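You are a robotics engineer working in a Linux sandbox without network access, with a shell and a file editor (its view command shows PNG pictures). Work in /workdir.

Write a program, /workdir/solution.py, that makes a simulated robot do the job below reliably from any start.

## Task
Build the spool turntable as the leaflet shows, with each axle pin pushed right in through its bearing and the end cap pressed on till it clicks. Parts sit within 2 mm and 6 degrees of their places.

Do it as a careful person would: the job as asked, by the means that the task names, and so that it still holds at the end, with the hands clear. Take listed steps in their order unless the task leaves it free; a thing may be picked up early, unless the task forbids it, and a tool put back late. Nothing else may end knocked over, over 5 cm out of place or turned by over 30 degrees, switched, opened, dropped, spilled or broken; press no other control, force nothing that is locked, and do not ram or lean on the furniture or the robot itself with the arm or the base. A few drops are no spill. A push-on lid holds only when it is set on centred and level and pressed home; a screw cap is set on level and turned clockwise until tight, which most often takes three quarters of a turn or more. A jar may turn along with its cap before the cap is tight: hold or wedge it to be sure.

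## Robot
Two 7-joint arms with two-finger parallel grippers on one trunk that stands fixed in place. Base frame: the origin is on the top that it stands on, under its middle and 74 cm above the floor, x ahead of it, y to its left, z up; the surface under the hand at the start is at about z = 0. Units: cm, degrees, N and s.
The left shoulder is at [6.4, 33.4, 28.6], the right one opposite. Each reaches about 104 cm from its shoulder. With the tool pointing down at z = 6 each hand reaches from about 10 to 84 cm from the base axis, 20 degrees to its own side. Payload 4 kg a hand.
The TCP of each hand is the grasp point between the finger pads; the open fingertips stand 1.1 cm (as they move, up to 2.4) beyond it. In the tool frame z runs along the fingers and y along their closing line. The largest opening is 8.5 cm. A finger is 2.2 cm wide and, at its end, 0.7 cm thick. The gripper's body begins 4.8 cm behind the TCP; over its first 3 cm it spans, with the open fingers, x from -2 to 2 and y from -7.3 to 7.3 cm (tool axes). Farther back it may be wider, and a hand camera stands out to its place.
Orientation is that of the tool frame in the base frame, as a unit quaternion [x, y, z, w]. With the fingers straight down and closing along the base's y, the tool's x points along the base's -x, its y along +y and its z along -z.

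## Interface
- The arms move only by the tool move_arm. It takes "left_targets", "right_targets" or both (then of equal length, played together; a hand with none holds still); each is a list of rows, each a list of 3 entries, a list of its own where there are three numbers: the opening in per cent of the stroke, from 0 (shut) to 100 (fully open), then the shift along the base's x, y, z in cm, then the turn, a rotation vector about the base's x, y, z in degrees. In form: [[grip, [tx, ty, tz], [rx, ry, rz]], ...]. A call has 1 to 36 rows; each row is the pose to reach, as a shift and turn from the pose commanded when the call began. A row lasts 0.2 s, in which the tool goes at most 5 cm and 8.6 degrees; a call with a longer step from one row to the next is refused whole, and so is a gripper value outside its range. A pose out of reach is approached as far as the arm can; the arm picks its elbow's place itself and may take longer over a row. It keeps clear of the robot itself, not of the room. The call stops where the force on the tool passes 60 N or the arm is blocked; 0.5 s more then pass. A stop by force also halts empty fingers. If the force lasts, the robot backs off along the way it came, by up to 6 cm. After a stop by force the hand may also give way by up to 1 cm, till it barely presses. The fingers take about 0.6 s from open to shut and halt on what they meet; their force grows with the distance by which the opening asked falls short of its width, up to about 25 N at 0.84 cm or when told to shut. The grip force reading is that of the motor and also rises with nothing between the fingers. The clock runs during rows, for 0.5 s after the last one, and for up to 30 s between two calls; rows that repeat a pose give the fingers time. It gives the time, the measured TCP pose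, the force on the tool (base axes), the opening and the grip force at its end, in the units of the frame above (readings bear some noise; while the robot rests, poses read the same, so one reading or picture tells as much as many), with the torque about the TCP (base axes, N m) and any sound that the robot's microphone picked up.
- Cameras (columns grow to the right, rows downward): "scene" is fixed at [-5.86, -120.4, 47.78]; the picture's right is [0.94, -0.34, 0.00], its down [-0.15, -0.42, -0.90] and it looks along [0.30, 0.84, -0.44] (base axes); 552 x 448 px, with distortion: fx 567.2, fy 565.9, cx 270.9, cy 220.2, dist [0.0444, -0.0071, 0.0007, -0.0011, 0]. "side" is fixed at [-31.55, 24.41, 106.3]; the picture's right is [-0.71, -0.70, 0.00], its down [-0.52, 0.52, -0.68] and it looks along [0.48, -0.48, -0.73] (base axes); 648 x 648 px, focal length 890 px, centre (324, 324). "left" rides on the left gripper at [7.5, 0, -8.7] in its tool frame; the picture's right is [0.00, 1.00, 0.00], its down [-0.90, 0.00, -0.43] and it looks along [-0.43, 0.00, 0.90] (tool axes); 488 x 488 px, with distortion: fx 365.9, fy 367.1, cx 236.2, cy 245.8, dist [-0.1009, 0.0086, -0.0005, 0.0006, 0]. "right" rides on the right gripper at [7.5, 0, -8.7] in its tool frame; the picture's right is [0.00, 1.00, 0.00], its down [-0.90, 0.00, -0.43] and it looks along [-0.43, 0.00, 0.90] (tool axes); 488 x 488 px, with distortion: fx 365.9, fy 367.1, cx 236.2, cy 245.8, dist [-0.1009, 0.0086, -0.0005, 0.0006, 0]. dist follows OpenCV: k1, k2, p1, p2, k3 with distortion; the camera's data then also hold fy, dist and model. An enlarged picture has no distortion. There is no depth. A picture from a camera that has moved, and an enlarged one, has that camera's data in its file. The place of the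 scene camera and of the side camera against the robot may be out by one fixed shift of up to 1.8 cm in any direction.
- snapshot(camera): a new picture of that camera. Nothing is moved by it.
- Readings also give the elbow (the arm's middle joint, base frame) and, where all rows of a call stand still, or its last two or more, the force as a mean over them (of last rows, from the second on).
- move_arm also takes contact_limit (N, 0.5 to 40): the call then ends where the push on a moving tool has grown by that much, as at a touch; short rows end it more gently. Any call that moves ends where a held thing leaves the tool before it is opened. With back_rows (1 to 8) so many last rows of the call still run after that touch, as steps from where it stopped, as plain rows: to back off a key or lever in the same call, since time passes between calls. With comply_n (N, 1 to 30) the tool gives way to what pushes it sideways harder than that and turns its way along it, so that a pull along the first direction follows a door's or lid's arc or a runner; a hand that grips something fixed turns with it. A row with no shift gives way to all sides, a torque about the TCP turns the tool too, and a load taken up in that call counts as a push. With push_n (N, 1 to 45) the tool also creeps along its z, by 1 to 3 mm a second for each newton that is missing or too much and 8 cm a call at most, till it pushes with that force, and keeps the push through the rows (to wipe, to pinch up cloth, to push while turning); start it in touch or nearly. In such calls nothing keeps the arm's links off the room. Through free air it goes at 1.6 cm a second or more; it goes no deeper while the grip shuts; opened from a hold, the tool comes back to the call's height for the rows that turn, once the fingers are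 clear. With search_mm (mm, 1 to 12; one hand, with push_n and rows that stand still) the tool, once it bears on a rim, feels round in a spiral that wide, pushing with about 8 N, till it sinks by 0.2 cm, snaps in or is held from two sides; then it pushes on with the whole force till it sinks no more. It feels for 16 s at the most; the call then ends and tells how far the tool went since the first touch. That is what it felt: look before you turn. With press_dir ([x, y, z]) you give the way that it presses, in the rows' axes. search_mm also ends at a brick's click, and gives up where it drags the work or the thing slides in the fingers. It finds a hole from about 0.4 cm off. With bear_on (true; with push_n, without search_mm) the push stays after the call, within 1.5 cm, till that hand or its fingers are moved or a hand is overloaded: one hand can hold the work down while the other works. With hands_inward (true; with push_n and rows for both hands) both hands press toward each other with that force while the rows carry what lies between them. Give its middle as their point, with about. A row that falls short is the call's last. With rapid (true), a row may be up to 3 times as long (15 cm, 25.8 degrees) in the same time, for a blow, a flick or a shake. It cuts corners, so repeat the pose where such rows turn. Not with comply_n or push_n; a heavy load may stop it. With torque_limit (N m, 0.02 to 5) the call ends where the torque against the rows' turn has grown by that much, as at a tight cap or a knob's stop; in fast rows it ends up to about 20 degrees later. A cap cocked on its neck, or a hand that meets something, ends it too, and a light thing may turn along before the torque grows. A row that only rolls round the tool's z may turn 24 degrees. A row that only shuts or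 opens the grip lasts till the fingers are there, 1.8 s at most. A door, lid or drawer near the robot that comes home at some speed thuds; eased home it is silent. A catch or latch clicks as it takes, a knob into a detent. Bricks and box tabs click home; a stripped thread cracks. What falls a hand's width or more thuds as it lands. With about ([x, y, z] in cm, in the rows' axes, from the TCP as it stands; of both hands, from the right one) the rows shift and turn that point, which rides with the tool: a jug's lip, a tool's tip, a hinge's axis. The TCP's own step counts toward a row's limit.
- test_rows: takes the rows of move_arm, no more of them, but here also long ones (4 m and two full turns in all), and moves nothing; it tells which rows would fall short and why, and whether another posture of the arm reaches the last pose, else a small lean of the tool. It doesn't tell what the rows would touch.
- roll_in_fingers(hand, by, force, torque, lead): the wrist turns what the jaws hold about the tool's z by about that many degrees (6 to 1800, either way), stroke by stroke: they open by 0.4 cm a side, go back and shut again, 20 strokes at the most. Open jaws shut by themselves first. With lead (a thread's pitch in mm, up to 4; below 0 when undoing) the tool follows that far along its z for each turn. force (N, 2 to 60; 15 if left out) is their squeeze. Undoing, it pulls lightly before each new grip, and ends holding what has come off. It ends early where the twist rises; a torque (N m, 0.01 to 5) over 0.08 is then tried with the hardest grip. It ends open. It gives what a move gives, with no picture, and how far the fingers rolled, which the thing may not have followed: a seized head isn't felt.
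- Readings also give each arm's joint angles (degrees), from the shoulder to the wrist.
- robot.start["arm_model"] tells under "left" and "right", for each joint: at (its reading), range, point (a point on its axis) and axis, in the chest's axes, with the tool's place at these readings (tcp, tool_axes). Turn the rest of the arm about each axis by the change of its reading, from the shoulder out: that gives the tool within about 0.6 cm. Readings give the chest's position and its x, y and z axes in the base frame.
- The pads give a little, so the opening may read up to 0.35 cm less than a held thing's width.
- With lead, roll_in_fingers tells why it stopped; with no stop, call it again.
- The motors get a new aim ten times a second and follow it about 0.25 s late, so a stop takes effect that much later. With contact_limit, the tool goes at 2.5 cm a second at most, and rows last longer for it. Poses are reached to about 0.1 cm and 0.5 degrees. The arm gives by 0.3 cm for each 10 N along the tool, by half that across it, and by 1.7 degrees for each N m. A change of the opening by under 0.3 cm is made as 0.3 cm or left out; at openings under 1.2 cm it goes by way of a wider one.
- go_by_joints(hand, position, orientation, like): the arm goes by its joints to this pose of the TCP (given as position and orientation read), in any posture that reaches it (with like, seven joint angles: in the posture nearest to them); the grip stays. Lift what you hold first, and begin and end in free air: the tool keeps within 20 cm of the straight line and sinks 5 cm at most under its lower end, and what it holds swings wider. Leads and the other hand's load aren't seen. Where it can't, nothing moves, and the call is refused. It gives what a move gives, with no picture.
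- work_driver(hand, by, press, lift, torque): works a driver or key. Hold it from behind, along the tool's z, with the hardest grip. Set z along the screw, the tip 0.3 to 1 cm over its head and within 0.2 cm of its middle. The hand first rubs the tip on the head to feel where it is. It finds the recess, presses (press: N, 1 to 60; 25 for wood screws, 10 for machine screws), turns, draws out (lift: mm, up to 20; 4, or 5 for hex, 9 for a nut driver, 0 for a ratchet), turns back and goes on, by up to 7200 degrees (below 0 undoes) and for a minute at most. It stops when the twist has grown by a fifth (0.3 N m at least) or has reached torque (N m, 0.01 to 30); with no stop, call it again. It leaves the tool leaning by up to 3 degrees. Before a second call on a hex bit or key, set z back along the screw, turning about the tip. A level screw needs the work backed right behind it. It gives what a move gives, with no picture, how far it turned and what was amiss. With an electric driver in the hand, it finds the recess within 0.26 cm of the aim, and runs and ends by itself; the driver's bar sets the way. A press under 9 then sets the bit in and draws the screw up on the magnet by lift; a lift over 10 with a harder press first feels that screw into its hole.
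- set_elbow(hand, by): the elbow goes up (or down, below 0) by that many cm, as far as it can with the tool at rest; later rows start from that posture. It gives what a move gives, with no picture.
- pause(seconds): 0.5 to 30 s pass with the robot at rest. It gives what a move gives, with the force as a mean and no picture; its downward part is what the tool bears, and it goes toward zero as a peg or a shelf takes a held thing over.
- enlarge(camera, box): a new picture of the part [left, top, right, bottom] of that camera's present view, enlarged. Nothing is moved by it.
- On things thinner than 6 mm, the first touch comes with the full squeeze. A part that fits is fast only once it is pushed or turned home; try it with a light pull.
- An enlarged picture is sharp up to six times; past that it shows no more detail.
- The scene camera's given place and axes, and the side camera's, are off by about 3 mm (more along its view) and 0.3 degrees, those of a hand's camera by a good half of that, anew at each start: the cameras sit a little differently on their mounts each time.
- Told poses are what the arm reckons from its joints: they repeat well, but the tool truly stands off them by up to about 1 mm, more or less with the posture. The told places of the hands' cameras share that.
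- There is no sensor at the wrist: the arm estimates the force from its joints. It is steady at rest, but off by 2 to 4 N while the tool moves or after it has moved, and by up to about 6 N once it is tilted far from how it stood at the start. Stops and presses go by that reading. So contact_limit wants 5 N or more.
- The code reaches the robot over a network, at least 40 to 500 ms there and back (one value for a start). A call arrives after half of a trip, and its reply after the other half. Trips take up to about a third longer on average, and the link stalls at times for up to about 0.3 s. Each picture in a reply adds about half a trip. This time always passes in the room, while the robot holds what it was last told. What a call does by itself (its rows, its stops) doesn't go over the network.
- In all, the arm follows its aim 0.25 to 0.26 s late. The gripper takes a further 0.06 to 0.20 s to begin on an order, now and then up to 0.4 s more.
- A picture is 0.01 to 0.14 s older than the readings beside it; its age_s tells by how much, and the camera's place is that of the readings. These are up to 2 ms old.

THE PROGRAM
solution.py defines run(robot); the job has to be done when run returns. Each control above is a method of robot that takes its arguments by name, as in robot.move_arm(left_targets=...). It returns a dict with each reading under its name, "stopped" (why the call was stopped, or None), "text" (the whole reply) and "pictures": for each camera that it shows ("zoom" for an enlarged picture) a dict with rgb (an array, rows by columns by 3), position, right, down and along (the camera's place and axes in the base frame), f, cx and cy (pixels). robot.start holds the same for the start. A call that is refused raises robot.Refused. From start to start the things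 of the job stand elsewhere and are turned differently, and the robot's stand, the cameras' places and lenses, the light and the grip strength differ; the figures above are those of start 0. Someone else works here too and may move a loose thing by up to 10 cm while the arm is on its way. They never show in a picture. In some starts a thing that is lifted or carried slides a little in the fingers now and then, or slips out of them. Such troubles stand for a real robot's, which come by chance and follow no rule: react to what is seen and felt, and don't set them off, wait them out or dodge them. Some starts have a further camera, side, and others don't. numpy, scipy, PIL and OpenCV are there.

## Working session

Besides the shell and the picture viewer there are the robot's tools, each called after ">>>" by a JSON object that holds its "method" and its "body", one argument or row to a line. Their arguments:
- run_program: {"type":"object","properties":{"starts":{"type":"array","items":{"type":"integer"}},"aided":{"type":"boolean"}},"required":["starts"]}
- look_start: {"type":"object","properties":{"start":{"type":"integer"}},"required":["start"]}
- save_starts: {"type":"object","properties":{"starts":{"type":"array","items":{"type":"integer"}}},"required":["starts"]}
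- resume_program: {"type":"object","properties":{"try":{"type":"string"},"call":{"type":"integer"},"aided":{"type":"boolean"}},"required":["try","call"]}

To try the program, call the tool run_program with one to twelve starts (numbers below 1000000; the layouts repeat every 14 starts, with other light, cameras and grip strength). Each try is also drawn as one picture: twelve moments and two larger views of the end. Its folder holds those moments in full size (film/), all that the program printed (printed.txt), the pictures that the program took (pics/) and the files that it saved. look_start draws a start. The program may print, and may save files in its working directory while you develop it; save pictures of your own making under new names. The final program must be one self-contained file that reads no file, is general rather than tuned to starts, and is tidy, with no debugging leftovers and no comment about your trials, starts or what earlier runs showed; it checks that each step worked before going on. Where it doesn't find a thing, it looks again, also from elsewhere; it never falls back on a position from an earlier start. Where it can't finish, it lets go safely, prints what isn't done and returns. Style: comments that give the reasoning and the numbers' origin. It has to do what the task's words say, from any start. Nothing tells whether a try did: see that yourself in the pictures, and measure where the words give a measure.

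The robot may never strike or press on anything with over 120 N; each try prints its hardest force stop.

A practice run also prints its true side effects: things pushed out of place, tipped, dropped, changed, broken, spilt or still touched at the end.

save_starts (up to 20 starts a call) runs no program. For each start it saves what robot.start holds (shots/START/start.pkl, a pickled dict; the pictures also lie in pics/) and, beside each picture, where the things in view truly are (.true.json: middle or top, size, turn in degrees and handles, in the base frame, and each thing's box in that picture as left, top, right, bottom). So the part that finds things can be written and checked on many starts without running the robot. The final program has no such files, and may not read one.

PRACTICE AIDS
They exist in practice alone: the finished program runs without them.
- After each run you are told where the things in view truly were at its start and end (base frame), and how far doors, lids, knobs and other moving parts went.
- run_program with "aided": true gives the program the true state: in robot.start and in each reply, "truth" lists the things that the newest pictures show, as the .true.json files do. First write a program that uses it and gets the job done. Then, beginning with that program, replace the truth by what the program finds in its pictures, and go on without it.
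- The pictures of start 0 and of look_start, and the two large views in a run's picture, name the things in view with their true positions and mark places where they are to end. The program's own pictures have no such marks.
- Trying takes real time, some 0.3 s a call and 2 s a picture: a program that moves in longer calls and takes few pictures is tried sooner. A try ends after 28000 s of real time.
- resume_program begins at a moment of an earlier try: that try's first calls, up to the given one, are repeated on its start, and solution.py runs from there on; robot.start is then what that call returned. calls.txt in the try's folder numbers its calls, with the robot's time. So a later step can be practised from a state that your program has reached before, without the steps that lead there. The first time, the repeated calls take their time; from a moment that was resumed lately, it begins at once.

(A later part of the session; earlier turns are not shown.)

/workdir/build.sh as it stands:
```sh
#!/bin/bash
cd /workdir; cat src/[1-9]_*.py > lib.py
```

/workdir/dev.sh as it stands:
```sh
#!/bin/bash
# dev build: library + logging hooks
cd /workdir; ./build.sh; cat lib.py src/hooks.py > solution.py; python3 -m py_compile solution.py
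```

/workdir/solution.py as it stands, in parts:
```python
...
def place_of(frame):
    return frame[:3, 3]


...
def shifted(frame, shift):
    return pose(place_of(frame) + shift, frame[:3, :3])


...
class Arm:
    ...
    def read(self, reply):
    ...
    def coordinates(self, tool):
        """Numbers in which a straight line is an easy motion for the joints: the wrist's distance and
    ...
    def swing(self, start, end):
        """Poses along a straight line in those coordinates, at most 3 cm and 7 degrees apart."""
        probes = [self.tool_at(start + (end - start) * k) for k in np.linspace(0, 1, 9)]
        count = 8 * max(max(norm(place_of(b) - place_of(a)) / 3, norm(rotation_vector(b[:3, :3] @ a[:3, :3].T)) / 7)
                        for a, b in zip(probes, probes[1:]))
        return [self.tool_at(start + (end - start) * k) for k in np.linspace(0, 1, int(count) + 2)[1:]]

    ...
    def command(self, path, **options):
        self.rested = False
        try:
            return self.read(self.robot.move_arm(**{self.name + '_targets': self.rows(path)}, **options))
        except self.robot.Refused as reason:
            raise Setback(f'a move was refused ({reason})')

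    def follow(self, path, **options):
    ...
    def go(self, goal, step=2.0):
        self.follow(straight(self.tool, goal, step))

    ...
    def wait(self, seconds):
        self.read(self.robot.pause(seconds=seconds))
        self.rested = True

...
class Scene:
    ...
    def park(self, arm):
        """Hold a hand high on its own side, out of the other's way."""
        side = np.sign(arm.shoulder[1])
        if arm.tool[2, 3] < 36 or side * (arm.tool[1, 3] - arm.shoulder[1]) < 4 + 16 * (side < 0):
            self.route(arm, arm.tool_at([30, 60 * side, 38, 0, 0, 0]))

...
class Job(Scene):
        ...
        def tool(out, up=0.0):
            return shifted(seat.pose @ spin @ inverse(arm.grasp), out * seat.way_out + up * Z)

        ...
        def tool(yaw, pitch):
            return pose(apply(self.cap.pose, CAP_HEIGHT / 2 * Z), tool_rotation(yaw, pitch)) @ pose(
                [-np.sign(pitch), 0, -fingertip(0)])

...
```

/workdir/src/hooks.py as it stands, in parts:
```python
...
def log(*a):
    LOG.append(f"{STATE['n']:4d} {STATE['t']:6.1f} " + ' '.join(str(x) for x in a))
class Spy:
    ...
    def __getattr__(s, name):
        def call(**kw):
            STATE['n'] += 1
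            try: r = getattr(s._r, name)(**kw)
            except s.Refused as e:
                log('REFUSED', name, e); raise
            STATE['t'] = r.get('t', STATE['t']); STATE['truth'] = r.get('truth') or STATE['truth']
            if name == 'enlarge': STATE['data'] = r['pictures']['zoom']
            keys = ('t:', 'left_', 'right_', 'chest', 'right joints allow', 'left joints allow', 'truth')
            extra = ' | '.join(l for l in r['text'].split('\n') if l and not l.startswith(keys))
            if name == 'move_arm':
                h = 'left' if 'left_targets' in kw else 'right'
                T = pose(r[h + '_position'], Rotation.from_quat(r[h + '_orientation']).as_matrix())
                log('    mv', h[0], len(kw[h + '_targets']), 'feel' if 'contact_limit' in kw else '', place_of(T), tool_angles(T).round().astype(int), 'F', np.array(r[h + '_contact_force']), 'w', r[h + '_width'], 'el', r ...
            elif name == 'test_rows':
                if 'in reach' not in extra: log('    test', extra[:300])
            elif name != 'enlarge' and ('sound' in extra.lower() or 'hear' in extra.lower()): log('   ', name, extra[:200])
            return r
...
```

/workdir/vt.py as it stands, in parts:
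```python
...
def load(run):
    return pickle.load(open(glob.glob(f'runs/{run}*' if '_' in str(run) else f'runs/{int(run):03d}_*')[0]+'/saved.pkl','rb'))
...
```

```bash
cd /workdir; ls runs/013_start10 | head; cut -c1-230 runs/013_start10/log.txt | head -150
```

```text
calls.txt
film
film.png
log.txt
pics
printed.txt
rec.pkl
solution.py
   0    0.0 SURVEY 
   1    1.0     mv l 2  [45.23 -8.23 37.97] [0 0 0] F [0.4 1.  0.3] w 8.5 el 61  
   2    2.6     mv r 4  [ 44.09 -52.52  38.05] [0 0 0] F [ 0.6 -0.2 -1.2] w 8.5 el 69  
   4    7.7     mv r 22  [ 21.   -58.98  37.96] [120   0   0] F [ 0.1 -0.8 -1. ] w 8.5 el 71  
   6   13.2     mv l 24  [30.51 10.51 38.02] [153  -8  -4] F [ 2.   0.  -0.3] w 8.5 el 71  
   7   15.0     mv l 6  [27.99 14.01 37.99] [180 -10   0] F [2.8 0.  2.1] w 8.5 el 70  
   9   16.1   wide#0 l
  11   19.6     mv l 13  [29.99 38.   38.  ] [-130  -10    0] F [ 1.4 -1.4 -0.2] w 8.5 el 68  
  13   20.7   wide#1 l
  15   24.6     mv l 15  [29.99 37.99 37.98] [160 -10   0] F [1.2 0.9 0.9] w 8.5 el 62  
  17   25.7   wide#2 l
  19   29.2     mv r 13  [ 28.07 -71.97  37.99] [ 60 -15   0] F [-0.1  0.3 -1.2] w 8.5 el 69  
  21   30.3   wide#3 r
  23   33.8     mv r 13  [  7.96 -61.97  37.99] [ 90 -10   0] F [ 1.9 -0.6 -1.5] w 8.5 el 69  
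  25   34.9   wide#4 r
  27   38.2     mv r 12  [ 27.02 -54.99  38.  ] [140 -15   0] F [-0.6 -0.4 -2.2] w 8.5 el 69  
  29   39.3   wide#5 r
  31   42.8     mv r 13  [ 32.92 -33.01  37.96] [180 -10   0] F [ 1.1 -0.6 -2.2] w 8.5 el 69  
  33   43.9   wide#6 r
  35   48.0     mv r 16  [27.09 -4.97 38.07] [150 -15   0] F [ 0.1 -0.5 -0.4] w 8.5 el 70  
  37   49.1   wide#7 r
  39   53.4     mv r 17  [ 14.98 -10.04  37.95] [-120  -10    0] F [ 0.8 -0.9 -1.1] w 8.5 el 69  
  41   54.5   wide#8 r
  41   54.5 IDENTIFY base [ 22.5 -44. ]
  43   59.6     mv r 17  [ 24.46 -36.67  23.43] [-105    0    0] F [ 0.   0.  -1.2] w 8.5 el 69  
  45   60.8   see#9 identify r base s=0.82 L=79 d=[-0.01 -0.06  0.03] a=7.2 z=0.03 err [-0.1  -0.07  0.03] T [22.6, -44.0, 3.0] y3 t0 0.7s
  45   60.8 IDENTIFY pin [ 23.1  -23.87]
  47   64.7     mv r 12  [ 26.84 -17.28  23.37] [-120    0    0] F [ 0.4 -1.4 -0.9] w 8.5 el 71  
  49   65.8   see#10 identify r pin s=0.73 L=11 d=[-0.39 -0.03  0.03] a=5.1 z=0.73 err [-0.04  0.02  0.03] T [23.4, -23.9, 0.7] y-175 t90 0.5s
  49   65.8 IDENTIFY pin [  3.06 -14.79]
  51   69.3     mv r 11  [  9.59 -11.1   23.41] [-150    0    0] F [ 1.2 -0.2 -0.8] w 8.5 el 70  
  53   70.5   see#11 identify r pin s=0.81 L=11 d=[-0.14 -0.28  0.03] a=13.4 z=0.73 err [-0.1   0.01  0.03] T [3.6, -14.8, 0.7] y-163 t90 0.5s
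  53   70.5 IDENTIFY pin [  8.53 -21.1 ]
  54   70.5   see#12 identify r pin s=0.77 L=11 d=[-0.2   0.15  0.01] a=1.5 z=0.71 err [-0.11 -0.07  0.  ] T [9.0, -21.2, 0.7] y152 t90 0.5s
  54   70.5 IDENTIFY platter [ 28.5 -62. ]
  56   77.3     mv r 24  [ 35.69 -47.52  23.4 ] [-124   -1    0] F [-0.8 -0.5 -1.8] w 8.5 el 70  
  57   78.9     mv r 5  [ 32.31 -55.41  23.39] [-120    0    0] F [ 0.1  0.9 -2.2] w 8.5 el 70  
  59   80.0   see#13 identify r platter s=0.84 L=61 d=[-0.13 -0.   -0.04] a=0.7 z=-0.04 err [-0.03  0.   -0.04] T [28.4, -62.0, 1.1] y-24 t0 0.1s
  59   80.0 IDENTIFY cap [  4.27 -55.23]
  61   83.6     mv r 13  [ 10.71 -51.47  23.35] [-150    0    0] F [ 1.1 -0.6 -1.2] w 8.5 el 69  
  63   84.7   see#14 identify r cap s=1.00 L=8 d=[-0.06 -0.07 -0.02] a=0.9 z=0.73 err [-0.09  0.   -0.07] T [4.3, -55.3, 0.8] y-172 t0 0.2s
  63   84.7   -> mounts [(3, [0.02, -0.01, 0.2], 0.11), (6, [-0.03, 0.06, 0.07], 0.14)]
  63   84.7 PICK bearing right -> bearing 1 in its fork cost 0.3 at [ 29.   -14.75   1.5 ] [-90.   7.   0.]
  65   91.9     mv r 24  [ 28.99 -13.82   8.11] [-90   7   0] F [ 0.6 -1.2 -0.8] w 3.35 el 67  
  66   92.7     mv r 1  [ 29.08 -13.92   8.15] [-90   8   0] F [ 0.4 -1.  -1.1] w 3.35 el 67  
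  68   93.8   see#15 locate r bearing s=0.96 L=10 d=[-0.08 -0.05  0.07] a=0.5 z=1.57 err [ 0.02 -0.    0.07] T [28.9, -14.8, 1.5] y0 t90 0.1s
  69   94.9     mv r 1  [ 28.91 -14.13   6.17] [-91   8   0] F [-0.2 -1.8 -0.8] w 3.35 el 66  
  70   96.9     mv r 7 feel [ 28.95 -14.58   3.16] [-90   8   0] F [ 0.3  0.1 -0.3] w 3.35 el 64  
  72   98.0   see#16 locate r bearing s=0.96 L=11 d=[ 0.02 -0.01  0.01] a=0.6 z=1.58 err [ 0.04 -0.01  0.08] T [28.9, -14.8, 1.5] y0 t90 0.1s
  73   99.0     mv r 1  [ 28.95 -14.57   3.16] [-90   8   0] F [ 0.3  0.2 -0.3] w 3.35 el 64  
  74   99.8     mv r 1  [ 28.84 -14.63   3.23] [-90   8   0] F [ 1.  -0.4 -0.4] w 3.35 el 64  
  75  100.7     mv r 1  [ 28.96 -14.58   3.18] [-91   8   1] F [ 1.   0.2 -0.8] w 3.35 el 64  
  76  101.8     mv r 2  [ 28.97 -14.57   3.19] [-91   8   1] F [ 1.3  0.3 -0.5] w 2.18 el 64  
  77  103.1     mv r 3  [ 28.95 -14.56   5.24] [-91   8   1] F [-0.3  0.3 -2.3] w 2.18 el 65  
  79  104.2   see#17 measure_load r bearing s=0.90 L=13 d=[ 0.02 -0.01 -0.05] a=0.1 z=3.59 err [-0.05 -0.    0.09] T [29.0, -14.8, 3.5] y2 t90 0.1s
  79  104.2 PLACE bearing 1 in its fork
  81  108.4     mv r 16  [ 27.02 -41.4    9.55] [-147    8   -7] F [ 1.7  0.6 -0.8] w 2.18 el 68  
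  83  109.5   see#18 measure_load r bearing s=0.99 L=13 d=[ 0.02 -0.02 -0.  ] a=0.1 z=7.95 err [0.04 0.04 0.05] T [26.7, -41.4, 7.9] y120 t90 0.1s
  84  109.5   see#19 locate r base s=0.78 L=47 d=[0.02 0.03 0.02] a=0.2 z=0.05 err [-0.09 -0.03  0.05] T [22.6, -44.0, 3.0] y3 t0 0.1s
  85  112.2     mv r 8 feel [ 27.02 -41.39   5.55] [-148    7   -7] F [-0.2 -0.7 -1.1] w 2.18 el 66  
  87  113.3   see#20 measure_load r bearing s=0.98 L=13 d=[ 0.01  0.01 -0.  ] a=0.1 z=3.94 err [0.05 0.05 0.04] T [26.7, -41.4, 3.9] y114 t91 0.1s
  88  113.3   see#21 locate r base s=0.83 L=42 d=[ 0.01  0.01 -0.  ] a=0.1 z=0.05 err [-0.07 -0.03  0.05] T [22.6, -44.0, 3.0] y3 t0 0.1s
  89  114.7     mv r 1  [ 27.05 -41.38   5.54] [-148    8   -7] F [-0.1 -0.4 -0.8] w 2.18 el 66  
  90  116.9     mv r 8 feel [ 27.07 -41.37   3.28] [-148    8   -7] F [0.4 0.5 1.1] w 2.18 el 64  
  92  118.0   see#22 measure_load r bearing s=0.96 L=7 d=[-0.01 -0.02  0.01] a=0.8 z=1.69 err [-0.04  0.05  0.09] T [26.8, -41.4, 1.6] y120 t90 0.1s
  93  118.0   see#23 locate r base s=0.80 L=32 d=[-0.01  0.02  0.  ] a=0.1 z=0.05 err [-0.08 -0.01  0.05] T [22.6, -44.0, 3.0] y3 t0 0.1s
  94  119.7     mv r 2  [ 26.99 -41.38   3.21] [-148    8   -7] F [ 0.4  0.1 -0.6] w 2.77 el 64  
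  95  121.5     mv r 6  [ 27.94 -41.52   8.17] [-148    8   -7] F [ 0.7  0.  -1.4] w 2.77 el 67  
  95  121.5 INSPECT bearing
  97  122.6   see#24 locate r base s=0.86 L=46 d=[-0.03 -0.01 -0.01] a=0.1 z=0.04 err [-0.11 -0.02  0.04] T [22.6, -44.0, 3.0] y3 t0 0.1s
  98  122.6   see#25 inspect r bearing s=0.85 L=9 d=[ 0.01 -0.01  0.07] a=2.0 z=1.70 err [-0.08  0.06  0.1 ] T [26.8, -41.4, 1.6] y126 t90 0.1s
  98  122.6   -> misfit bearing 1 in its fork [0.07 0.01 2.95]
  98  122.6 PICK bearing right -> bearing 3 in its fork cost 0.3 at [ 29.   -18.75   1.5 ] [-90.   7.  -7.]
 100  127.1     mv r 13  [ 29.86 -17.93   7.99] [-90   8  -8] F [ 0.5 -0.3 -1.9] w 3.43 el 66  
 102  128.2   see#26 locate r bearing s=0.92 L=10 d=[-0.12 -0.1   0.04] a=1.6 z=1.54 err [-0.02 -0.05  0.04] T [28.9, -18.8, 1.5] y0 t90 0.1s
 103  129.3     mv r 1  [ 29.47 -18.12   6.14] [-90   9  -7] F [-0.3  0.4 -0.8] w 3.43 el 65  
 104  131.3     mv r 7 feel [ 29.09 -18.57   3.06] [-90   9  -7] F [ 0.5 -0.5 -0.7] w 3.43 el 63  
 106  132.4   see#27 locate r bearing s=0.97 L=11 d=[0.03 0.05 0.03] a=1.1 z=1.57 err [0.01 0.   0.07] T [28.9, -18.8, 1.5] y0 t90 0.1s
 107  133.4     mv r 1  [ 29.09 -18.61   3.17] [-90   8  -7] F [ 0.6 -0.9 -1.1] w 3.43 el 64  
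 108  134.2     mv r 1  [ 29.22 -18.54   3.22] [-90   8  -8] F [ 0.3 -0.6 -0.5] w 3.43 el 63  
 109  135.1     mv r 1  [ 29.08 -18.59   3.17] [-90   8  -7] F [ 0.5 -0.5 -0.6] w 3.43 el 64  
 110  136.4     mv r 2  [ 29.12 -18.56   3.25] [-90   8  -7] F [1.3 0.  2.7] w 2.15 el 64  
 111  137.7     mv r 3  [ 29.03 -18.6    5.11] [-90   8  -7] F [-0.3 -0.8 -1.4] w 2.15 el 65  
 113  138.8   see#28 measure_load r bearing s=0.95 L=13 d=[0.01 0.05 0.16] a=0.8 z=3.59 err [-0.07  0.01  0.09] T [28.9, -18.8, 3.5] y7 t90 0.1s
 113  138.8 PLACE bearing 3 in its fork
 115  144.5     mv r 24  [ 26.86 -44.85   9.14] [127   8  -1] F [ 0.9 -1.2 -2.4] w 2.15 el 67  
 116  146.6     mv r 7  [ 22.71 -49.17   9.5 ] [92  8  1] F [ 0.9 -0.3 -2.3] w 2.15 el 67  
 118  147.7   see#29 measure_load r bearing s=0.98 L=13 d=[ 0.01 -0.03 -0.04] a=0.3 z=7.91 err [ 0.   -0.02  0.01] T [22.7, -49.0, 7.9] y-175 t91 0.1s
 119  147.7   see#30 locate r base s=0.80 L=47 d=[ 0.11 -0.01 -0.05] a=0.2 z=-0.01 err [ 0.   -0.01 -0.01] T [22.6, -44.0, 3.0] y3 t0 0.1s
 120  150.6     mv r 9 feel [ 22.82 -49.14   5.47] [92  8  0] F [ 0.9 -1.1 -0.8] w 2.15 el 64  
 122  151.7   see#31 measure_load r bearing s=0.98 L=13 d=[ 0.01 -0.01  0.04] a=0.2 z=3.93 err [0.02 0.01 0.03] T [22.8, -49.0, 3.9] y-176 t90 0.1s
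 123  151.7   see#32 locate r base s=0.84 L=43 d=[0.   0.03 0.02] a=0.1 z=0.01 err [0.   0.01 0.01] T [22.6, -44.0, 3.0] y3 t0 0.1s
 124  153.0     mv r 1  [ 22.83 -49.16   5.49] [93  8  0] F [ 1.  -1.2 -0.8] w 2.15 el 64  
 125  153.8     mv r 1  [ 22.84 -49.15   5.48] [92  8  1] F [ 1.3 -0.9 -1.3] w 2.15 el 64  
 126  156.0     mv r 8 feel [ 22.83 -49.16   3.22] [93  9  0] F [-0.2  0.1  3.7] w 2.15 el 63  
 128  157.2   see#33 measure_load r bearing s=0.98 L=7 d=[-0.03  0.   -0.  ] a=0.8 z=1.65 err [-0.    0.01  0.05] T [22.8, -49.0, 1.6] y-176 t90 0.1s
 129  157.2   see#34 locate r base s=0.86 L=33 d=[-0.03  0.   -0.02] a=0.0 z=-0.01 err [-0.03  0.01 -0.01] T [22.6, -44.0, 3.0] y3 t0 0.1s
 130  159.3     mv r 2  [ 22.82 -49.16   3.21] [93  8  0] F [ 0.9 -0.3 -0.3] w 2.77 el 63  
 131  161.1     mv r 6  [ 22.94 -49.89   8.1 ] [93  8  0] F [ 0.7 -1.  -1.1] w 2.77 el 66  
 131  161.1 INSPECT bearing
 133  162.2   see#35 locate r base s=0.84 L=47 d=[ 0.02 -0.01  0.01] a=0.1 z=-0.01 err [-0.01  0.01 -0.01] T [22.6, -44.0, 3.0] y3 t0 0.1s
 134  162.2   see#36 inspect r bearing s=0.83 L=9 d=[-0.   -0.01  0.1 ] a=1.3 z=1.70 err [ 0.01 -0.    0.1 ] T [22.8, -49.0, 1.6] y-176 t90 0.2s
 134  162.2   -> misfit bearing 3 in its fork [0.1  0.01 2.1 ]
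 134  162.2 PICK bearing left -> bearing 2 in its fork cost 0.8 at [ 29.   -22.75   1.5 ] [90. -0.  0.]
 136  166.8     mv r 15  [ 21.02 -59.03  38.03] [120   0   0] F [ 0.8 -1.3 -1.1] w 2.77 el 70  
 138  172.9     mv l 24  [43.16  2.04 19.95] [113  -3   1] F [0.8 2.4 2. ] w 3.43 el 57  
 139  174.2     mv l 14  [43.14  1.44 19.69] [113  -4   1] F [-0.1  1.6  0.7] w 3.43 el 50  left hand out of reach, approached as far as the arm can: row 1 (row 1: joint 1 at its end (1 is at the shoulder); short by 1.9 cm and 2.0
 139  174.2 !! pick the left arm fell short
 139  174.2 RECOVER 
 141  176.4 PICK bearing left -> bearing 2 in its fork cost 0.9 at [ 29.   -22.75   1.5 ] [-90.   0.  -7.]
 142  176.4     test left hand would fall short: row 3, 4, 5, 6, 7, 8, 9, 10, 11, 12, 13, 14, 15, 16, 17, 18, 19, 20, 21, 22, 23, 24, 25, 26, 27 (row 3: joint 1 at its end (1 is at the shoulder); short by 1.0 cm and 5.0 degrees; a
 143  176.4     test left hand would fall short: row 3, 4, 5, 6, 7, 8, 9, 10, 11, 12, 13, 14, 15, 16, 17, 18, 19, 20, 21, 22, 23, 24, 25, 26, 27, 28 (row 3: joint 1 at its end (1 is at the shoulder); short by 1.0 cm and 5.0 degree
 144  176.4     test left hand would fall short: row 3, 4, 5, 6, 7, 8, 9, 10, 11, 12, 13, 14, 15, 16, 17, 18, 19, 20, 21, 22, 23, 24, 25, 26, 27, 28, 29 (row 3: joint 1 at its end (1 is at the shoulder); short by 1.0 cm and 5.0 de
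 145  176.4     test left hand would fall short: row 2, 3, 4, 5, 6, 7, 8, 9, 10, 11, 12, 13, 14, 15 (row 2: joint 1 at its end (1 is at the shoulder); short by 0.9 cm and 6.0 degrees; another posture of the arm reaches the last po
 146  176.4     test left hand would fall short: row 2, 3, 4, 5, 6, 7, 8, 9, 10, 11, 12, 13, 14, 15 (row 2: joint 1 at its end (1 is at the shoulder); short by 0.9 cm and 6.0 degrees; another posture of the arm reaches the last po
 147  176.4     test left hand would fall short: row 2, 3, 4, 5, 6, 7, 8, 9, 10, 11, 12, 13, 14, 15 (row 2: joint 1 at its end (1 is at the shoulder); short by 2.1 cm and 12.0 degrees; another posture of the arm reaches the last p
 147  176.4 !! pick the left hand has no way to [ 29.9 -22.8   8.3]
 147  176.4 RECOVER 
 149  179.5 PICK bearing right -> bearing 2 in its fork cost 1.1 at [ 29.   -22.75   1.5 ] [-90.  22.   0.]
 151  185.2     mv l 24  [37.41 50.2  33.91] [-159   -1    1] F [2.5 0.3 0.6] w 3.43 el 59  
 152  188.1     mv l 11  [21.   59.03 37.98] [-120    0    0] F [ 2.8 -0.8 -1. ] w 3.43 el 61  
 154  193.8     mv r 24  [ 28.95 -20.08   7.85] [-90  23   0] F [ 1.8 -0.8 -1.1] w 3.35 el 65  
 155  194.8     mv r 2  [ 28.98 -20.09   7.9 ] [-90  22   0] F [ 1.6 -0.4 -1. ] w 3.35 el 65  
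 157  195.9   see#37 locate r bearing s=0.96 L=11 d=[-0.11 -0.06  0.06] a=0.9 z=1.56 err [-0.01 -0.01  0.06] T [28.9, -22.8, 1.5] y0 t90 0.1s
 158  197.1     mv r 2  [ 28.96 -20.98   6.05] [-90  23  -1] F [ 0.1  0.  -0.4] w 3.35 el 64  
 159  198.9     mv r 6 feel [ 28.93 -22.03   3.26] [-90  23  -1] F [ 0.2 -0.1 -1.5] w 3.35 el 62  
 161  200.0   see#38 locate r bearing s=0.98 L=12 d=[ 0.02 -0.01 -0.01] a=0.9 z=1.55 err [ 0.   -0.02  0.05] T [28.9, -22.8, 1.5] y0 t90 0.1s
 162  201.1     mv r 1  [ 28.96 -22.08   3.25] [-90  24   0] F [ 0.1  0.5 -2.1] w 3.35 el 62  
 163  201.9     mv r 1  [ 28.87 -22.12   3.35] [-90  24   0] F [ 0.2  0.4 -2.3] w 3.35 el 62  
 164  202.7     mv r 1  [ 28.92 -21.97   3.24] [-90  24   0] F [-0.2  1.2 -2.6] w 3.35 el 62  
 165  203.9     mv r 2  [ 28.91 -21.98   3.24] [-90  24   0] F [-0.2  0.9 -2.3] w 2.18 el 62  
 166  205.1     mv r 3  [ 28.89 -22.02   5.2 ] [-90  24   0] F [ 0.7  0.6 -2.5] w 2.18 el 63  
 168  206.2   see#39 measure_load r bearing s=0.96 L=15 d=[-0.01  0.03  0.02] a=0.5 z=3.53 err [-0.02 -0.03  0.03] T [28.9, -22.8, 3.5] y0 t90 0.1s
 168  206.2 PLACE bearing 2 in its fork
 170  211.4     mv r 21  [ 18.87 -42.02   9.58] [152  23   0] F [ 0.7  0.5 -1.7] w 2.18 el 66  
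 172  212.5   see#40 measure_load r bearing s=0.93 L=15 d=[-0.01 -0.02 -0.03] a=0.3 z=7.90 err [-0.03  0.03 -0.  ] T [18.2, -41.7, 7.9] y-93 t91 0.1s
 173  212.5   see#41 locate r base s=0.83 L=58 d=[-0.04 -0.01  0.02] a=0.1 z=0.01 err [-0.06 -0.01  0.01] T [22.6, -44.0, 3.0] y3 t0 0.1s
 174  215.2     mv r 8 feel [ 18.81 -42.07   5.59] [152  24   0] F [-0.9 -1.7 -0.3] w 2.18 el 63  
 176  216.3   see#42 measure_load r bearing s=0.97 L=14 d=[0.02 0.01 0.01] a=0.2 z=3.93 err [ 0.01 -0.    0.03] T [18.1, -41.7, 3.9] y-105 t90 0.1s
 177  216.3   see#43 locate r base s=0.77 L=60 d=[ 0.01 -0.02  0.01] a=0.1 z=0.02 err [-0.05 -0.03  0.02] T [22.6, -44.0, 3.0] y3 t0 0.1s
 178  217.7     mv r 1  [ 18.81 -42.05   5.6 ] [152  23   0] F [-1.3 -1.9 -0.2] w 2.18 el 63  
 179  219.9     mv r 8 feel [ 18.79 -42.04   3.34] [152  23   0] F [-0.9 -0.9 -0.7] w 2.18 el 61  
 181  221.0   see#44 measure_load r bearing s=0.91 L=4 d=[-0.06  0.04 -0.01] a=1.6 z=1.64 err [-0.07  0.03  0.04] T [18.1, -41.7, 1.6] y-96 t91 0.1s
 182  221.0   see#45 locate r base s=0.78 L=51 d=[-0.04  0.03  0.02] a=0.1 z=0.04 err [-0.09  0.01  0.04] T [22.6, -44.0, 3.0] y3 t0 0.1s
 183  222.8     mv r 2  [ 18.81 -42.03   3.35] [152  23   0] F [-0.8 -0.6 -0.7] w 2.77 el 61  
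 184  224.8     mv r 7  [ 20.61 -42.98   7.97] [152  23   0] F [-0.4  0.5 -0.9] w 2.77 el 64  
 184  224.8 INSPECT bearing
 186  225.9   see#46 locate r base s=0.84 L=63 d=[ 0.03  0.01 -0.02] a=0.1 z=0.02 err [-0.06  0.02  0.02] T [22.6, -44.0, 3.0] y3 t0 0.1s
 187  225.9   see#47 inspect r bearing s=0.89 L=9 d=[ 0.   -0.01  0.03] a=0.6 z=1.64 err [0.01 0.01 0.04] T [18.1, -41.7, 1.6] y-118 t90 0.2s
 187  225.9   -> misfit bearing 2 in its fork [0.03 0.01 1.99]
```

```bash
cd /workdir && cut -c1-330 runs/013_start10/log.txt | sed -n '151,250p' | grep -v '    test' | cut -c1-200 | head -75; grep '    test' runs/013_start10/log.txt | tail -3; python3 - <<'EOF'
import pickle
s=pickle.load(open('shots/10/start.pkl','rb'))
for h in('left','right'):
    print(h); 
    for k,v in s['arm_model'][h].items(): print('  ',k,v)
EOF
```

```text
 187  225.9 PICK pin left -> axle pin 1 cost 1.0 at [  8.72 -21.17   0.71] [-28.  -0.   0.]
 189  230.9     mv r 16  [ 20.99 -58.99  38.01] [120   0   0] F [ 1.   0.  -1.9] w 2.77 el 70  
 189  230.9 !! pick the left hand has no way to [  7.5 -20.5   7.6]
 189  230.9 RECOVER 
 191  233.4 PICK pin left -> axle pin 1 cost 1.8 at [  8.72 -21.17   0.71] [152.   0.   0.]
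 191  233.4 !! pick the left hand has no way to [  7.5 -20.5   7.6]
 191  233.4 RECOVER 
 193  236.2 PICK pin left -> axle pin 2 cost 2.2 at [  3.31 -14.85   0.73] [-163.    7.    0.]
 195  242.4     mv l 24  [43.2  21.24 22.8 ] [-142    2    3] F [2.9 2.7 0.4] w 2.77 el 64  
 196  245.0     mv l 24  [34.66  1.31 16.87] [-150    5    3] F [1.2 0.9 0.9] w 2.77 el 54  left hand out of reach, approached as far as the arm can: row 9 (row 9: joint 1 at its end (1 is at the shou
 196  245.0 !! pick the left arm fell short
 196  245.0 RECOVER 
 198  247.2 PICK pin left -> axle pin 1 cost 2.5 at [  8.72 -21.17   0.71] [-28.  -0.   0.]
 198  247.2 !! pick the left hand has no way to [  7.5 -20.5   7.6]
 198  247.2 RECOVER 
 200  250.1 PICK pin left -> axle pin 1 cost 3.3 at [  8.72 -21.17   0.71] [152.   0.   0.]
 200  250.1 !! pick the left hand has no way to [  7.5 -20.5   7.6]
 200  250.1 RECOVER 
 202  252.9 PICK pin right -> axle pin 3 cost 3.5 at [ 23.16 -23.9    0.73] [-175.   15.    0.]
 204  258.8     mv l 24  [32.17 52.53 33.47] [-127    0    2] F [ 3.8 -0.6 -0.5] w 2.77 el 57  
 205  261.0     mv l 8  [21.07 59.04 37.95] [-120    0    0] F [3.  0.9 1.2] w 2.77 el 61  
 207  266.3     mv r 23  [ 23.25 -23.88   7.62] [-175   15    0] F [ 1.4 -1.8 -2. ] w 2.77 el 67  
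 209  267.4   see#48 locate r pin s=0.73 L=11 d=[ 0.02 -0.01  0.04] a=0.1 z=0.77 err [-0.02  0.01  0.07] T [23.4, -23.9, 0.7] y-175 t90 0.1s
 210  268.5     mv r 1  [ 22.86 -23.95   5.76] [-175   15    0] F [ 0.3  0.3 -1.4] w 2.77 el 66  
 211  270.5     mv r 7 feel [ 22.08 -23.96   2.79] [-175   15    0] F [ 1.   0.2 -0.9] w 2.77 el 64  
 213  271.6   see#49 locate r pin s=0.79 L=10 d=[0.03 0.02 0.  ] a=0.4 z=0.77 err [0.   0.03 0.07] T [23.4, -23.9, 0.7] y-175 t90 0.1s
 214  272.6     mv r 1  [ 22.09 -23.96   2.79] [-175   15    0] F [ 1.   0.2 -1. ] w 2.77 el 64  
 215  273.4     mv r 1  [ 22.08 -23.98   2.91] [-176   15    0] F [ 0.8 -0.2 -1.6] w 2.77 el 64  
 216  274.2     mv r 1  [ 22.1  -23.98   2.89] [-175   15    0] F [ 0.3  0.1 -1.4] w 2.77 el 64  
 217  275.6     mv r 2  [ 22.06 -24.01   2.87] [-175   15    0] F [ 0.5 -0.2 -1.6] w 1.6 el 64  
 218  276.5     mv r 1  [ 22.04 -24.     3.46] [-175   15    0] F [ 0.1 -0.8 -3.6] w 1.6 el 64  
 227  290.5     mv r 3  [ 22.12 -24.     5.44] [-175   15    0] F [-1.4 -1.8 -3.2] w 1.6 el 66  
 229  291.8   see#50 measure_load r pin s=0.69 L=9 d=[ 0.07 -0.04  0.09] a=1.2 z=3.43 err [0.03 0.   0.14] T [23.5, -23.9, 3.3] y-169 t90 0.1s
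 229  291.8 PLACE axle pin 3
 231  296.3     mv r 18  [ 23.5  -53.48   7.61] [-88  16 -15] F [ 1.8  0.1 -2. ] w 1.6 el 66  
 233  297.4   see#51 measure_load r pin s=0.71 L=9 d=[ 0.01 -0.02  0.01] a=0.1 z=5.66 err [0.01 0.03 0.16] T [22.9, -52.1, 5.5] y-173 t89 0.1s
 234  297.4   see#52 locate r base s=0.94 L=22 d=[-0.   -0.06  0.02] a=0.2 z=0.04 err [-0.06 -0.04  0.04] T [22.6, -44.0, 3.0] y3 t0 0.1s
 235  300.3     mv r 9 feel [ 23.5  -53.5    3.62] [-88  16 -15] F [ 0.2 -0.2 -0.8] w 1.6 el 63  
 237  301.4   see#53 measure_load r pin s=0.68 L=8 d=[-0.02 -0.02 -0.06] a=1.9 z=1.61 err [-0.03  0.07  0.1 ] T [22.9, -52.2, 1.5] y-173 t89 0.1s
 238  301.4   see#54 locate r base s=0.87 L=16 d=[-0.01  0.03  0.  ] a=0.1 z=0.04 err [-0.07 -0.01  0.04] T [22.6, -44.0, 3.0] y3 t0 0.1s
 239  302.7     mv r 1  [ 23.53 -53.63   3.59] [-88  14 -15] F [ 0.7  0.2 -0.8] w 1.6 el 63  
 240  303.5     mv r 1  [ 23.54 -53.53   3.59] [-88  14 -15] F [ 1.  -0.1 -0.8] w 1.6 el 63  
 241  304.3     mv r 1  [ 23.55 -53.63   3.61] [-88  14 -15] F [ 0.8 -0.3 -0.9] w 1.6 el 63  
 242  306.7     mv r 9 feel [ 23.35 -51.15   3.59] [-88  14 -15] F [ 0.1 -0.4 -0.8] w 1.6 el 63  
 244  307.8   see#55 measure_load r pin s=0.79 L=3 d=[ 0.   -0.04  0.02] a=1.9 z=1.65 err [-0.05 -0.04  0.05] T [22.8, -49.7, 1.6] y176 t92 0.1s
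 245  307.8   see#56 locate r base s=0.82 L=33 d=[-0.02  0.18 -0.02] a=0.7 z=0.02 err [ 0.02 -0.03  0.02] T [22.5, -43.8, 3.0] y2 t0 0.1s
 246  309.5     mv r 2  [ 23.35 -51.15   3.59] [-88  14 -15] F [ 0.3 -0.2 -0.4] w 2.15 el 63  
 247  311.3     mv r 6  [ 24.62 -49.84   8.32] [-88  14 -15] F [-0.1 -0.8 -1.7] w 2.15 el 67  
 247  311.3 INSPECT pin
 249  312.4   see#57 locate r base s=0.87 L=48 d=[-0.01  0.    0.  ] a=0.0 z=0.02 err [ 0.01 -0.03  0.02] T [22.5, -43.8, 3.0] y2 t0 0.1s
 250  312.4   see#58 inspect r pin s=0.99 L=4 d=[ 0.04 -0.15  0.  ] a=1.0 z=1.64 err [-0.05 -0.03  0.04] T [22.8, -49.7, 1.6] y176 t92 0.1s
 250  312.4   -> misfit axle pin 3 [0.15 0.03 1.25]
 250  312.4 PUSH_PIN_HOME 
 256  312.4 !! push_pin_home the right hand has no way to [ 23.9 -49.6   8.3]
 256  312.4 RECOVER 
 259  317.4     mv r 5  [ 25.3  -49.17  11.15] [-88  14 -15] F [ 0.5  0.6 -2.1] w 4.49 el 68  
 259  317.4 PUSH_PIN_HOME 
 265  317.4 !! push_pin_home the right hand has no way to [ 23.9 -49.6   8.3]
 265  317.4 RECOVER 
 267  320.4 PUSH_PIN_HOME 
 273  320.4 !! push_pin_home the right hand has no way to [ 23.9 -49.6   8.3]
 273  320.4 RECOVER 
 275  323.3 PUSH_PIN_HOME 
 281  323.3 !! push_pin_home the right hand has no way to [ 23.9 -49.6   8.3]
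 281  323.3 RECOVER 
 283  326.2 PUSH_PIN_HOME 
 289  326.2 !! push_pin_home the right hand has no way to [ 23.9 -49.6   8.3]
 289  326.2 RECOVER 
 291  329.1 PUSH_PIN_HOME 
 391  364.2     test right hand would fall short: row 17, 18, 19 (row 17: joint 6, 7 at its end (1 is at the shoulder); short by 0.1 cm and 20.0 degrees; another posture of the arm reaches the last pose)
 392  364.2     test right hand would fall short: row 18, 19, 20, 21 (row 18: joint 6, 7 at its end (1 is at the shoulder); short by 0.2 cm and 32.0 degrees; another posture of the arm reaches the last pose)
 393  364.2     test right hand would fall short: row 15, 16, 17 (row 15: joint 6, 7 at its end (1 is at the shoulder); short by 0.1 cm and 30.0 degrees; another posture of the arm reaches the last pose)
left
   at [47.87, 37.58, 4.15, 45.59, -2.62, 96.94, 135.02]
   range [[-175.0, 175.0], [-126.0, 126.0], [-175.0, 175.0], [2.0, 145.0], [-175.0, 175.0], [-117.0, 117.0], [-175.0, 175.0]]
   point [[6.0, 33.0, -12.83], [6.4, 33.36, 0.0], [15.48, 24.27, 16.68], [23.64, 14.3, 33.32], [37.85, -0.75, 35.79], [45.29, -8.19, 37.06], [45.26, -8.2, 20.32]]
   axis [[0.0, 0.0, -1.0], [0.7416, 0.6708, 0.0], [0.4091, -0.4524, 0.7925], [0.7012, 0.7116, 0.0442], [0.7034, -0.7006, 0.12], [0.7058, 0.7084, -0.0012], [-0.0015, -0.0002, -1.0]]
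   slides [False, False, False, False, False, False, False]
   tcp [45.23, -8.21, 6.11]
   tool_axes [[-1.0, -0.0015, 0.0015], [-0.0015, 1.0, -0.0002], [-0.0015, -0.0002, -1.0]]
right
   at [-0.7, 20.56, 37.1, 93.29, -13.04, 70.53, -139.6]
   range [[-175.0, 175.0], [-126.0, 126.0], [-175.0, 175.0], [2.0, 145.0], [-175.0, 175.0], [-117.0, 117.0], [-175.0, 175.0]]
   point [[6.0, -33.0, -12.83], [5.99, -33.54, 0.0], [13.37, -34.27, 19.7], [21.13, -33.85, 39.26], [36.46, -46.09, 32.18], [44.08, -52.55, 28.65], [44.1, -52.52, 11.9]]
   axis [[0.0, 0.0, 1.0], [0.0123, 0.9999, 0.0], [-0.3512, 0.0043, -0.9363], [0.5745, 0.7906, -0.2119], [-0.7179, 0.6111, 0.3334], [0.6484, 0.7613, 0.0009], [-0.0006, -0.0008, 1.0]]
   slides [False, False, False, False, False, False, False]
   tcp [44.1, -52.51, -2.3]
   tool_axes [[-1.0, 0.0004, -0.0006], [0.0004, 1.0, 0.0008], [0.0006, 0.0008, -1.0]]
```

```bash
cd /workdir && head -c 1500 runs/013_start10/calls.txt; echo; grep -n "139\|196" runs/013_start10/calls.txt | head -5 | cut -c1-400; grep -E '^ (139|196|142) ' runs/013_start10/log.txt | cut -c1-500; ls runs/013_start10/pics | head -4; cat runs/013_start10/pics/$(ls runs/013_start10/pics | grep json | head -1)
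```

```text
1 1.0 s move_arm
2 2.6 s move_arm
3 2.7 s test_rows
4 7.7 s move_arm
5 7.8 s test_rows
6 13.2 s move_arm
7 15.0 s move_arm
8 16.1 s pause
9 16.2 s enlarge
10 16.4 s test_rows
11 19.6 s move_arm
12 20.7 s pause
13 20.8 s enlarge
14 21.0 s test_rows
15 24.6 s move_arm
16 25.7 s pause
17 25.8 s enlarge
18 26.0 s test_rows
19 29.2 s move_arm
20 30.3 s pause
21 30.4 s enlarge
22 30.6 s test_rows
23 33.8 s move_arm
24 34.9 s pause
25 35.0 s enlarge
26 35.2 s test_rows
27 38.2 s move_arm
28 39.3 s pause
29 39.4 s enlarge
30 39.6 s test_rows
31 42.8 s move_arm
32 43.9 s pause
33 44.0 s enlarge
34 44.2 s test_rows
35 48.0 s move_arm
36 49.1 s pause
37 49.2 s enlarge
38 49.4 s test_rows
39 53.4 s move_arm
40 54.5 s pause
41 54.6 s enlarge
42 55.6 s test_rows
43 59.6 s move_arm
44 60.8 s pause
45 60.9 s enlarge
46 61.7 s test_rows
47 64.7 s move_arm
48 65.8 s pause
49 65.9 s enlarge
50 66.5 s test_rows
51 69.3 s move_arm
52 70.5 s pause
53 70.6 s enlarge
54 71.2 s enlarge
55 71.9 s test_rows
56 77.3 s move_arm
57 78.9 s move_arm
58 80.0 s pause
59 80.2 s enlarge
60 80.4 s test_rows
61 83.6 s move_arm
62 84.7 s pause
63 84.8 s enlarge
64 86.1 s test_rows
65 91.9 s move_arm
66 92.7 s move_arm
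67 93.8 s pause
68 93.9 s enlarge
69 94.9 s move_arm
70 96.9 s move_arm
71 98.0 s pause
72 98.1 s enlarge
73 99.0 s move_arm
74 99.8 s move_arm
75 100.7 s move_arm
76 101.8 s move_arm
77 103.1 s move_arm
78 104.2 s pause
79 104.3 s enlarge
80 104.5 s test_rows
81 108.4 s move_arm
82 109.5 s pause
83 
114:114 139.1 s test_rows
139:139 174.2 s move_arm
157:157 196.0 s enlarge
196:196 245.0 s move_arm
 139  174.2     mv l 14  [43.14  1.44 19.69] [113  -4   1] F [-0.1  1.6  0.7] w 3.43 el 50  left hand out of reach, approached as far as the arm can: row 1 (row 1: joint 1 at its end (1 is at the shoulder); short by 1.9 cm and 2.0 degrees)
 139  174.2 !! pick the left arm fell short
 139  174.2 RECOVER 
 142  176.4     test left hand would fall short: row 3, 4, 5, 6, 7, 8, 9, 10, 11, 12, 13, 14, 15, 16, 17, 18, 19, 20, 21, 22, 23, 24, 25, 26, 27 (row 3: joint 1 at its end (1 is at the shoulder); short by 1.0 cm and 5.0 degrees; another posture of the arm reaches the last pose)
 196  245.0     mv l 24  [34.66  1.31 16.87] [-150    5    3] F [1.2 0.9 0.9] w 2.77 el 54  left hand out of reach, approached as far as the arm can: row 9 (row 9: joint 1 at its end (1 is at the shoulder); short by 0.7 cm and 0.0 degrees)
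 196  245.0 !! pick the left arm fell short
 196  245.0 RECOVER 
000_left.json
000_left.png
000_right.json
000_right.png
{"position": [37.74, -8.13, 43.48], "right": [-0.0019, 1.0, -0.0014], "down": [0.9035, 0.0024, 0.4285], "along": [0.4285, -0.0005, -0.9035], "f": 365.9, "cx": 236.2, "cy": 245.8, "fy": 367.1, "dist": [-0.1009, 0.0086, -0.0005, 0.0006, 0], "model": "radial", "age_s": 0.049}
```

```bash
cd /workdir && python3 - <<'EOF'
s=open('src/hooks.py').read()
s=s.replace("""'el', round(r[h + '_elbow'][2]), r['stopped']""","""'q', np.round(r[h + '_joint angles']).astype(int), r['stopped']""")
open('src/hooks.py','w').write(s)
EOF
cat > exp/e11.py <<'EOF'
def _run(robot):
    job = Job(robot); L, R = job.arms
    job.room.heights[:] = 0
    for a in job.arms: a.go(shifted(a.tool, max(38 - a.tool[2, 3], 0) * Z), 3.0)
    job.park(R)
    def slow(a, c):
        path = a.swing(a.coordinates(a.tool), np.array(c, float))
        for i in range(0, len(path), 6): a.command(path[i:i+6])
        log('at', c, 'elbow', robot.pause(seconds=.5)[a.name + '_elbow'])
    for c in ([30,-40,38,0,0,0],[22,10,38,0,0,0],[30,60,38,0,0,0],[45,-10,38,0,0,0],[58,-60,30,0,0,0]): slow(L, c)
    for by in (5, 5):
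        r = L.read(robot.set_elbow(hand='left', by=by)); log('elbow', r['left_elbow'], r['left_joint angles'], r['text'][-200:].replace('\n',' | '))
    slow(L, [30,60,38,0,0,0])
    # small moves
    slow(R, [32,-20,12,0,0,0])
    for d in (0.02,0.02,0.02,0.02,-0.04,-0.04,-0.04,0.1,0.1,-0.1,-0.2,0.3):
        for ax in (X,):
            a = place_of(R.tool).copy(); R.command([shifted(R.tool, d*ax)]); b = place_of(R.tool).copy(); R.wait(1.0)
            log('small', d, (b - a).round(3), (place_of(R.tool) - a).round(3))
EOF
./dev.sh; cat exp/e11.py >> solution.py
```

```text
(no output)
```

>>> {"method": "run_program", "body": {
  "starts": [10],
  "aided": true
}}

```text
start 10: the program ran to its end; ended at 34 s after 23 calls; force stops 0; side effects: none; picture: runs/014_start10/film.png
truly, at the start (base frame, cm): turntable base middle [22.6, -44.0, 3.0], turned 3.0 degrees; ball bearing middle [28.9, -14.8, 1.5], turned 0.0 degrees; axle pin middle [23.4, -23.9, 0.7], turned -175.0 degrees; ball bearing middle [28.9, -18.8, 1.5], turned 0.0 degrees; axle pin middle [9.0, -21.2, 0.7], turned 152.0 degrees; ball bearing middle [28.9, -22.8, 1.5], turned 0.0 degrees; axle pin middle [3.6, -14.8, 0.7], turned -163.0 degrees; ball bearing middle [29.0, -11.4, 1.6], turned -90.0 degrees; platter middle [28.4, -62.0, 1.1], turned -24.0 degrees; end cap middle [4.3, -55.3, 0.8], turned -172.0 degrees; leaflet middle [50.1, -35.7, 13.3], turned -86.0 degrees; leaflet middle [48.9, 27.0, 13.3], turned -90.0 degrees
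truly, at the end (base frame, cm): turntable base middle [22.6, -44.0, 3.0], turned 3.0 degrees; ball bearing middle [28.9, -14.8, 1.5], turned 0.0 degrees; axle pin middle [23.4, -23.9, 0.7], turned -175.0 degrees; ball bearing middle [28.9, -18.8, 1.5], turned 0.0 degrees; axle pin middle [9.0, -21.2, 0.7], turned 152.0 degrees; ball bearing middle [28.9, -22.8, 1.5], turned 0.0 degrees; axle pin middle [3.6, -14.8, 0.7], turned -163.0 degrees; ball bearing middle [29.0, -11.4, 1.6], turned -90.0 degrees; platter middle [28.4, -62.0, 1.1], turned -24.0 degrees; end cap middle [4.3, -55.3, 0.8], turned -172.0 degrees; leaflet middle [48.9, 27.0, 13.3], turned -90.0 degrees; clogged hot end middle [20.9, 9.9, 1.5], turned -90.0 degrees
e Refused(got["refused"])
Refused: row 1 steps farther than a row can; nothing moved

During handling of the above exception, another exception occurred:

Traceback (most recent call last):
  File "solution.py", line 1574, in run
    try: _run(Spy(robot))
         ~~~~^^^^^^^^^^^^
  File "solution.py", line 1589, in _run
    for c in ([30,-40,38,0,0,0],[22,10,38,0,0,0],[30,60,38,0,0,0],[45,-10,38,0,0,0],[58,-60,30,0,0,0]): slow(L, c)
                                                                                                        ~~~~^^^^^^
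  File "solution.py", line 1587, in slow
    for i in range(0, len(path), 6): a.command(path[i:i+6])
                                     ~~~~~~~~~^^^^^^^^^^^^^
  File "solution.py", line 629, in command
    raise Setback(f'a move was refused ({reason})')
<run_path>.Setback: a move was refused (row 1 steps farther than a row can; nothing moved)

calls 23 t 34.0 pics 0 cpu 1
```

```bash
cd /workdir && cut -c1-300 runs/014_start10/log.txt
```

```text
   1    1.0     mv l 2  [45.23 -8.23 37.97] [0 0 0] F [0.4 1.  0.3] w 8.5 q [ 48  39   4  37  -3 104 135]  
   2    2.6     mv r 4  [ 44.05 -52.52  38.04] [0 0 0] F [ 0.6 -0.2 -0.8] w 8.5 q [  -1   17   38   76  -11   91 -142]  
   4    7.7     mv r 22  [ 21.06 -58.94  37.96] [120   0   0] F [ 0.4 -0.8 -0.6] w 8.5 q [-22  -4  36  96   2  87  -3]  
   5    9.5     mv l 6  [40.86 -1.18 38.02] [42  0  0] F [ 2.2 -0.2  0.3] w 8.5 q [50 24 11 62 -4 94 97]  
   6   11.3     mv l 6  [35.95  5.44 37.89] [84  0  0] F [4.  0.1 1.3] w 8.5 q [57 13 19 79 -4 89 58]  
   7   13.1     mv l 6  [30.88 11.69 38.05] [125   0   0] F [ 3.2 -0.8  1.2] w 8.5 q [60  2 21 92 -1 87 15]  
   8   14.1     mv l 2  [28.91 13.75 38.09] [140   0   0] F [3.2 0.9 0.3] w 8.5 q [60 -3 19 96  1 87 -1]  
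   9   15.2 at [30, -40, 38, 0, 0, 0] elbow [5.6, 34.79, 70.59]
  10   17.0     mv l 6  [30.56 30.19 37.99] [173   0   0] F [ 2.7 -1.5  1.4] w 8.5 q [ 48 -12  32 102   7  88 -10]  
  11   18.2     mv l 3  [27.65 36.81 37.99] [-170    0    0] F [ 1.9 -1.   1.9] w 8.5 q [ 43 -19  35 105  11  90 -19]  
  12   19.3 at [22, 10, 38, 0, 0, 0] elbow [-3.21, 42.4, 68.59]
  13   21.1     mv l 6  [25.85 51.74 37.99] [-136    0    0] F [ 5.1 -0.1  1.6] w 8.5 q [ 32 -16  57 100  13  90 -19]  
  14   22.5     mv l 3  [20.97 58.96 38.01] [-120    0    0] F [3.1 1.  1.5] w 8.5 q [ 28 -16  69  97  15  89 -20]  
  15   23.6 at [30, 60, 38, 0, 0, 0] elbow [-3.19, 38.9, 69.2]
  16   25.4     mv l 6  [33.5  54.34 37.98] [-142    0   -1] F [1.5 2.2 1.1] w 8.5 q [ 73 -13  98  90  13  88 -13]  
  17   27.2     mv l 6  [43.98 43.75 38.  ] [-164    0    0] F [0.9 2.  1.8] w 8.5 q [111 -23 103  82  23  92 -22]  
  18   29.0     mv l 6  [49.97 28.06 37.96] [174   0   0] F [2.  3.1 2.4] w 8.5 q [143 -30 106  74  30  96 -25]  
  19   29.8     mv l 1  [50.28 25.21 38.01] [170   0   0] F [2.6 2.7 1. ] w 8.5 q [148 -31 107  72  30  97 -24]  
  20   30.9 at [45, -10, 38, 0, 0, 0] elbow [24.69, 43.31, 64.9]
  21   32.7     mv l 6  [50.13 10.95 35.34] [153   0   0] F [ 1.3  1.8 -0.5] w 8.5 q [170 -38 108  67  36  97 -26]  
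  22   34.0     mv l 6  [49.    6.3  34.62] [148   0   0] F [2.5 2.2 1. ] w 8.5 q [175 -48  93  66  50 104 -34]  left hand out of reach, approached as far as the arm can: row 2 (row 2: joint 1 at its end (1 is at the shoulder); short by 0.4 cm and 0.0 degrees)
  23   34.0 REFUSED move_arm row 1 steps farther than a row can; nothing moved
```

```bash
cd /workdir && cat > exp/e11.py <<'EOF'
def _run(robot):
    job = Job(robot); L, R = job.arms
    job.room.heights[:] = 0
    for a in job.arms: a.go(shifted(a.tool, max(33 - a.tool[2, 3], 0) * Z), 3.0)
    def slow(a, c):
        a.follow(a.swing(a.coordinates(a.tool), np.array(c, float)))
        log('at', c, 'elbow', robot.pause(seconds=.5)[a.name + '_elbow'])
    def up(a, by):
        r = a.read(robot.set_elbow(hand=a.name, by=by)); log('elbow', by, r[a.name + '_elbow'], r[a.name + '_joint angles'], place_of(a.tool), [l for l in r['text'].split('\n') if 'elbow' in l and not l.startswith(('left_','right_'))])
    slow(L, [42,45,33,0,0,0]); up(L, 20)
    for c in ([42,-100,33,0,0,0],[42,60,33,0,0,0]):
        slow(R, c); up(R, 3); up(R, 20)
    slow(R, [32,-40,12,0,0,100]); up(R, 2); up(R, 20)
    # small moves
    for d in (0.02,0.02,0.02,0.02,-0.04,-0.04,-0.04,0.1,0.1,-0.1,-0.2,0.3):
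        a = place_of(R.tool).copy(); R.command([shifted(R.tool, d*X)]); b = place_of(R.tool).copy(); R.wait(1.0)
        log('small', d, (b - a).round(3), (place_of(R.tool) - a).round(3))
    goal = R.tool.copy()
    for k in range(6):
        R.go(shifted(goal, np.random.RandomState(k).randn(3) * .3 + Z)); R.go(goal, 0.3); log('back', (place_of(R.tool) - place_of(goal)).round(3))
EOF
./dev.sh; cat exp/e11.py >> solution.py
```

```text
(no output)
```

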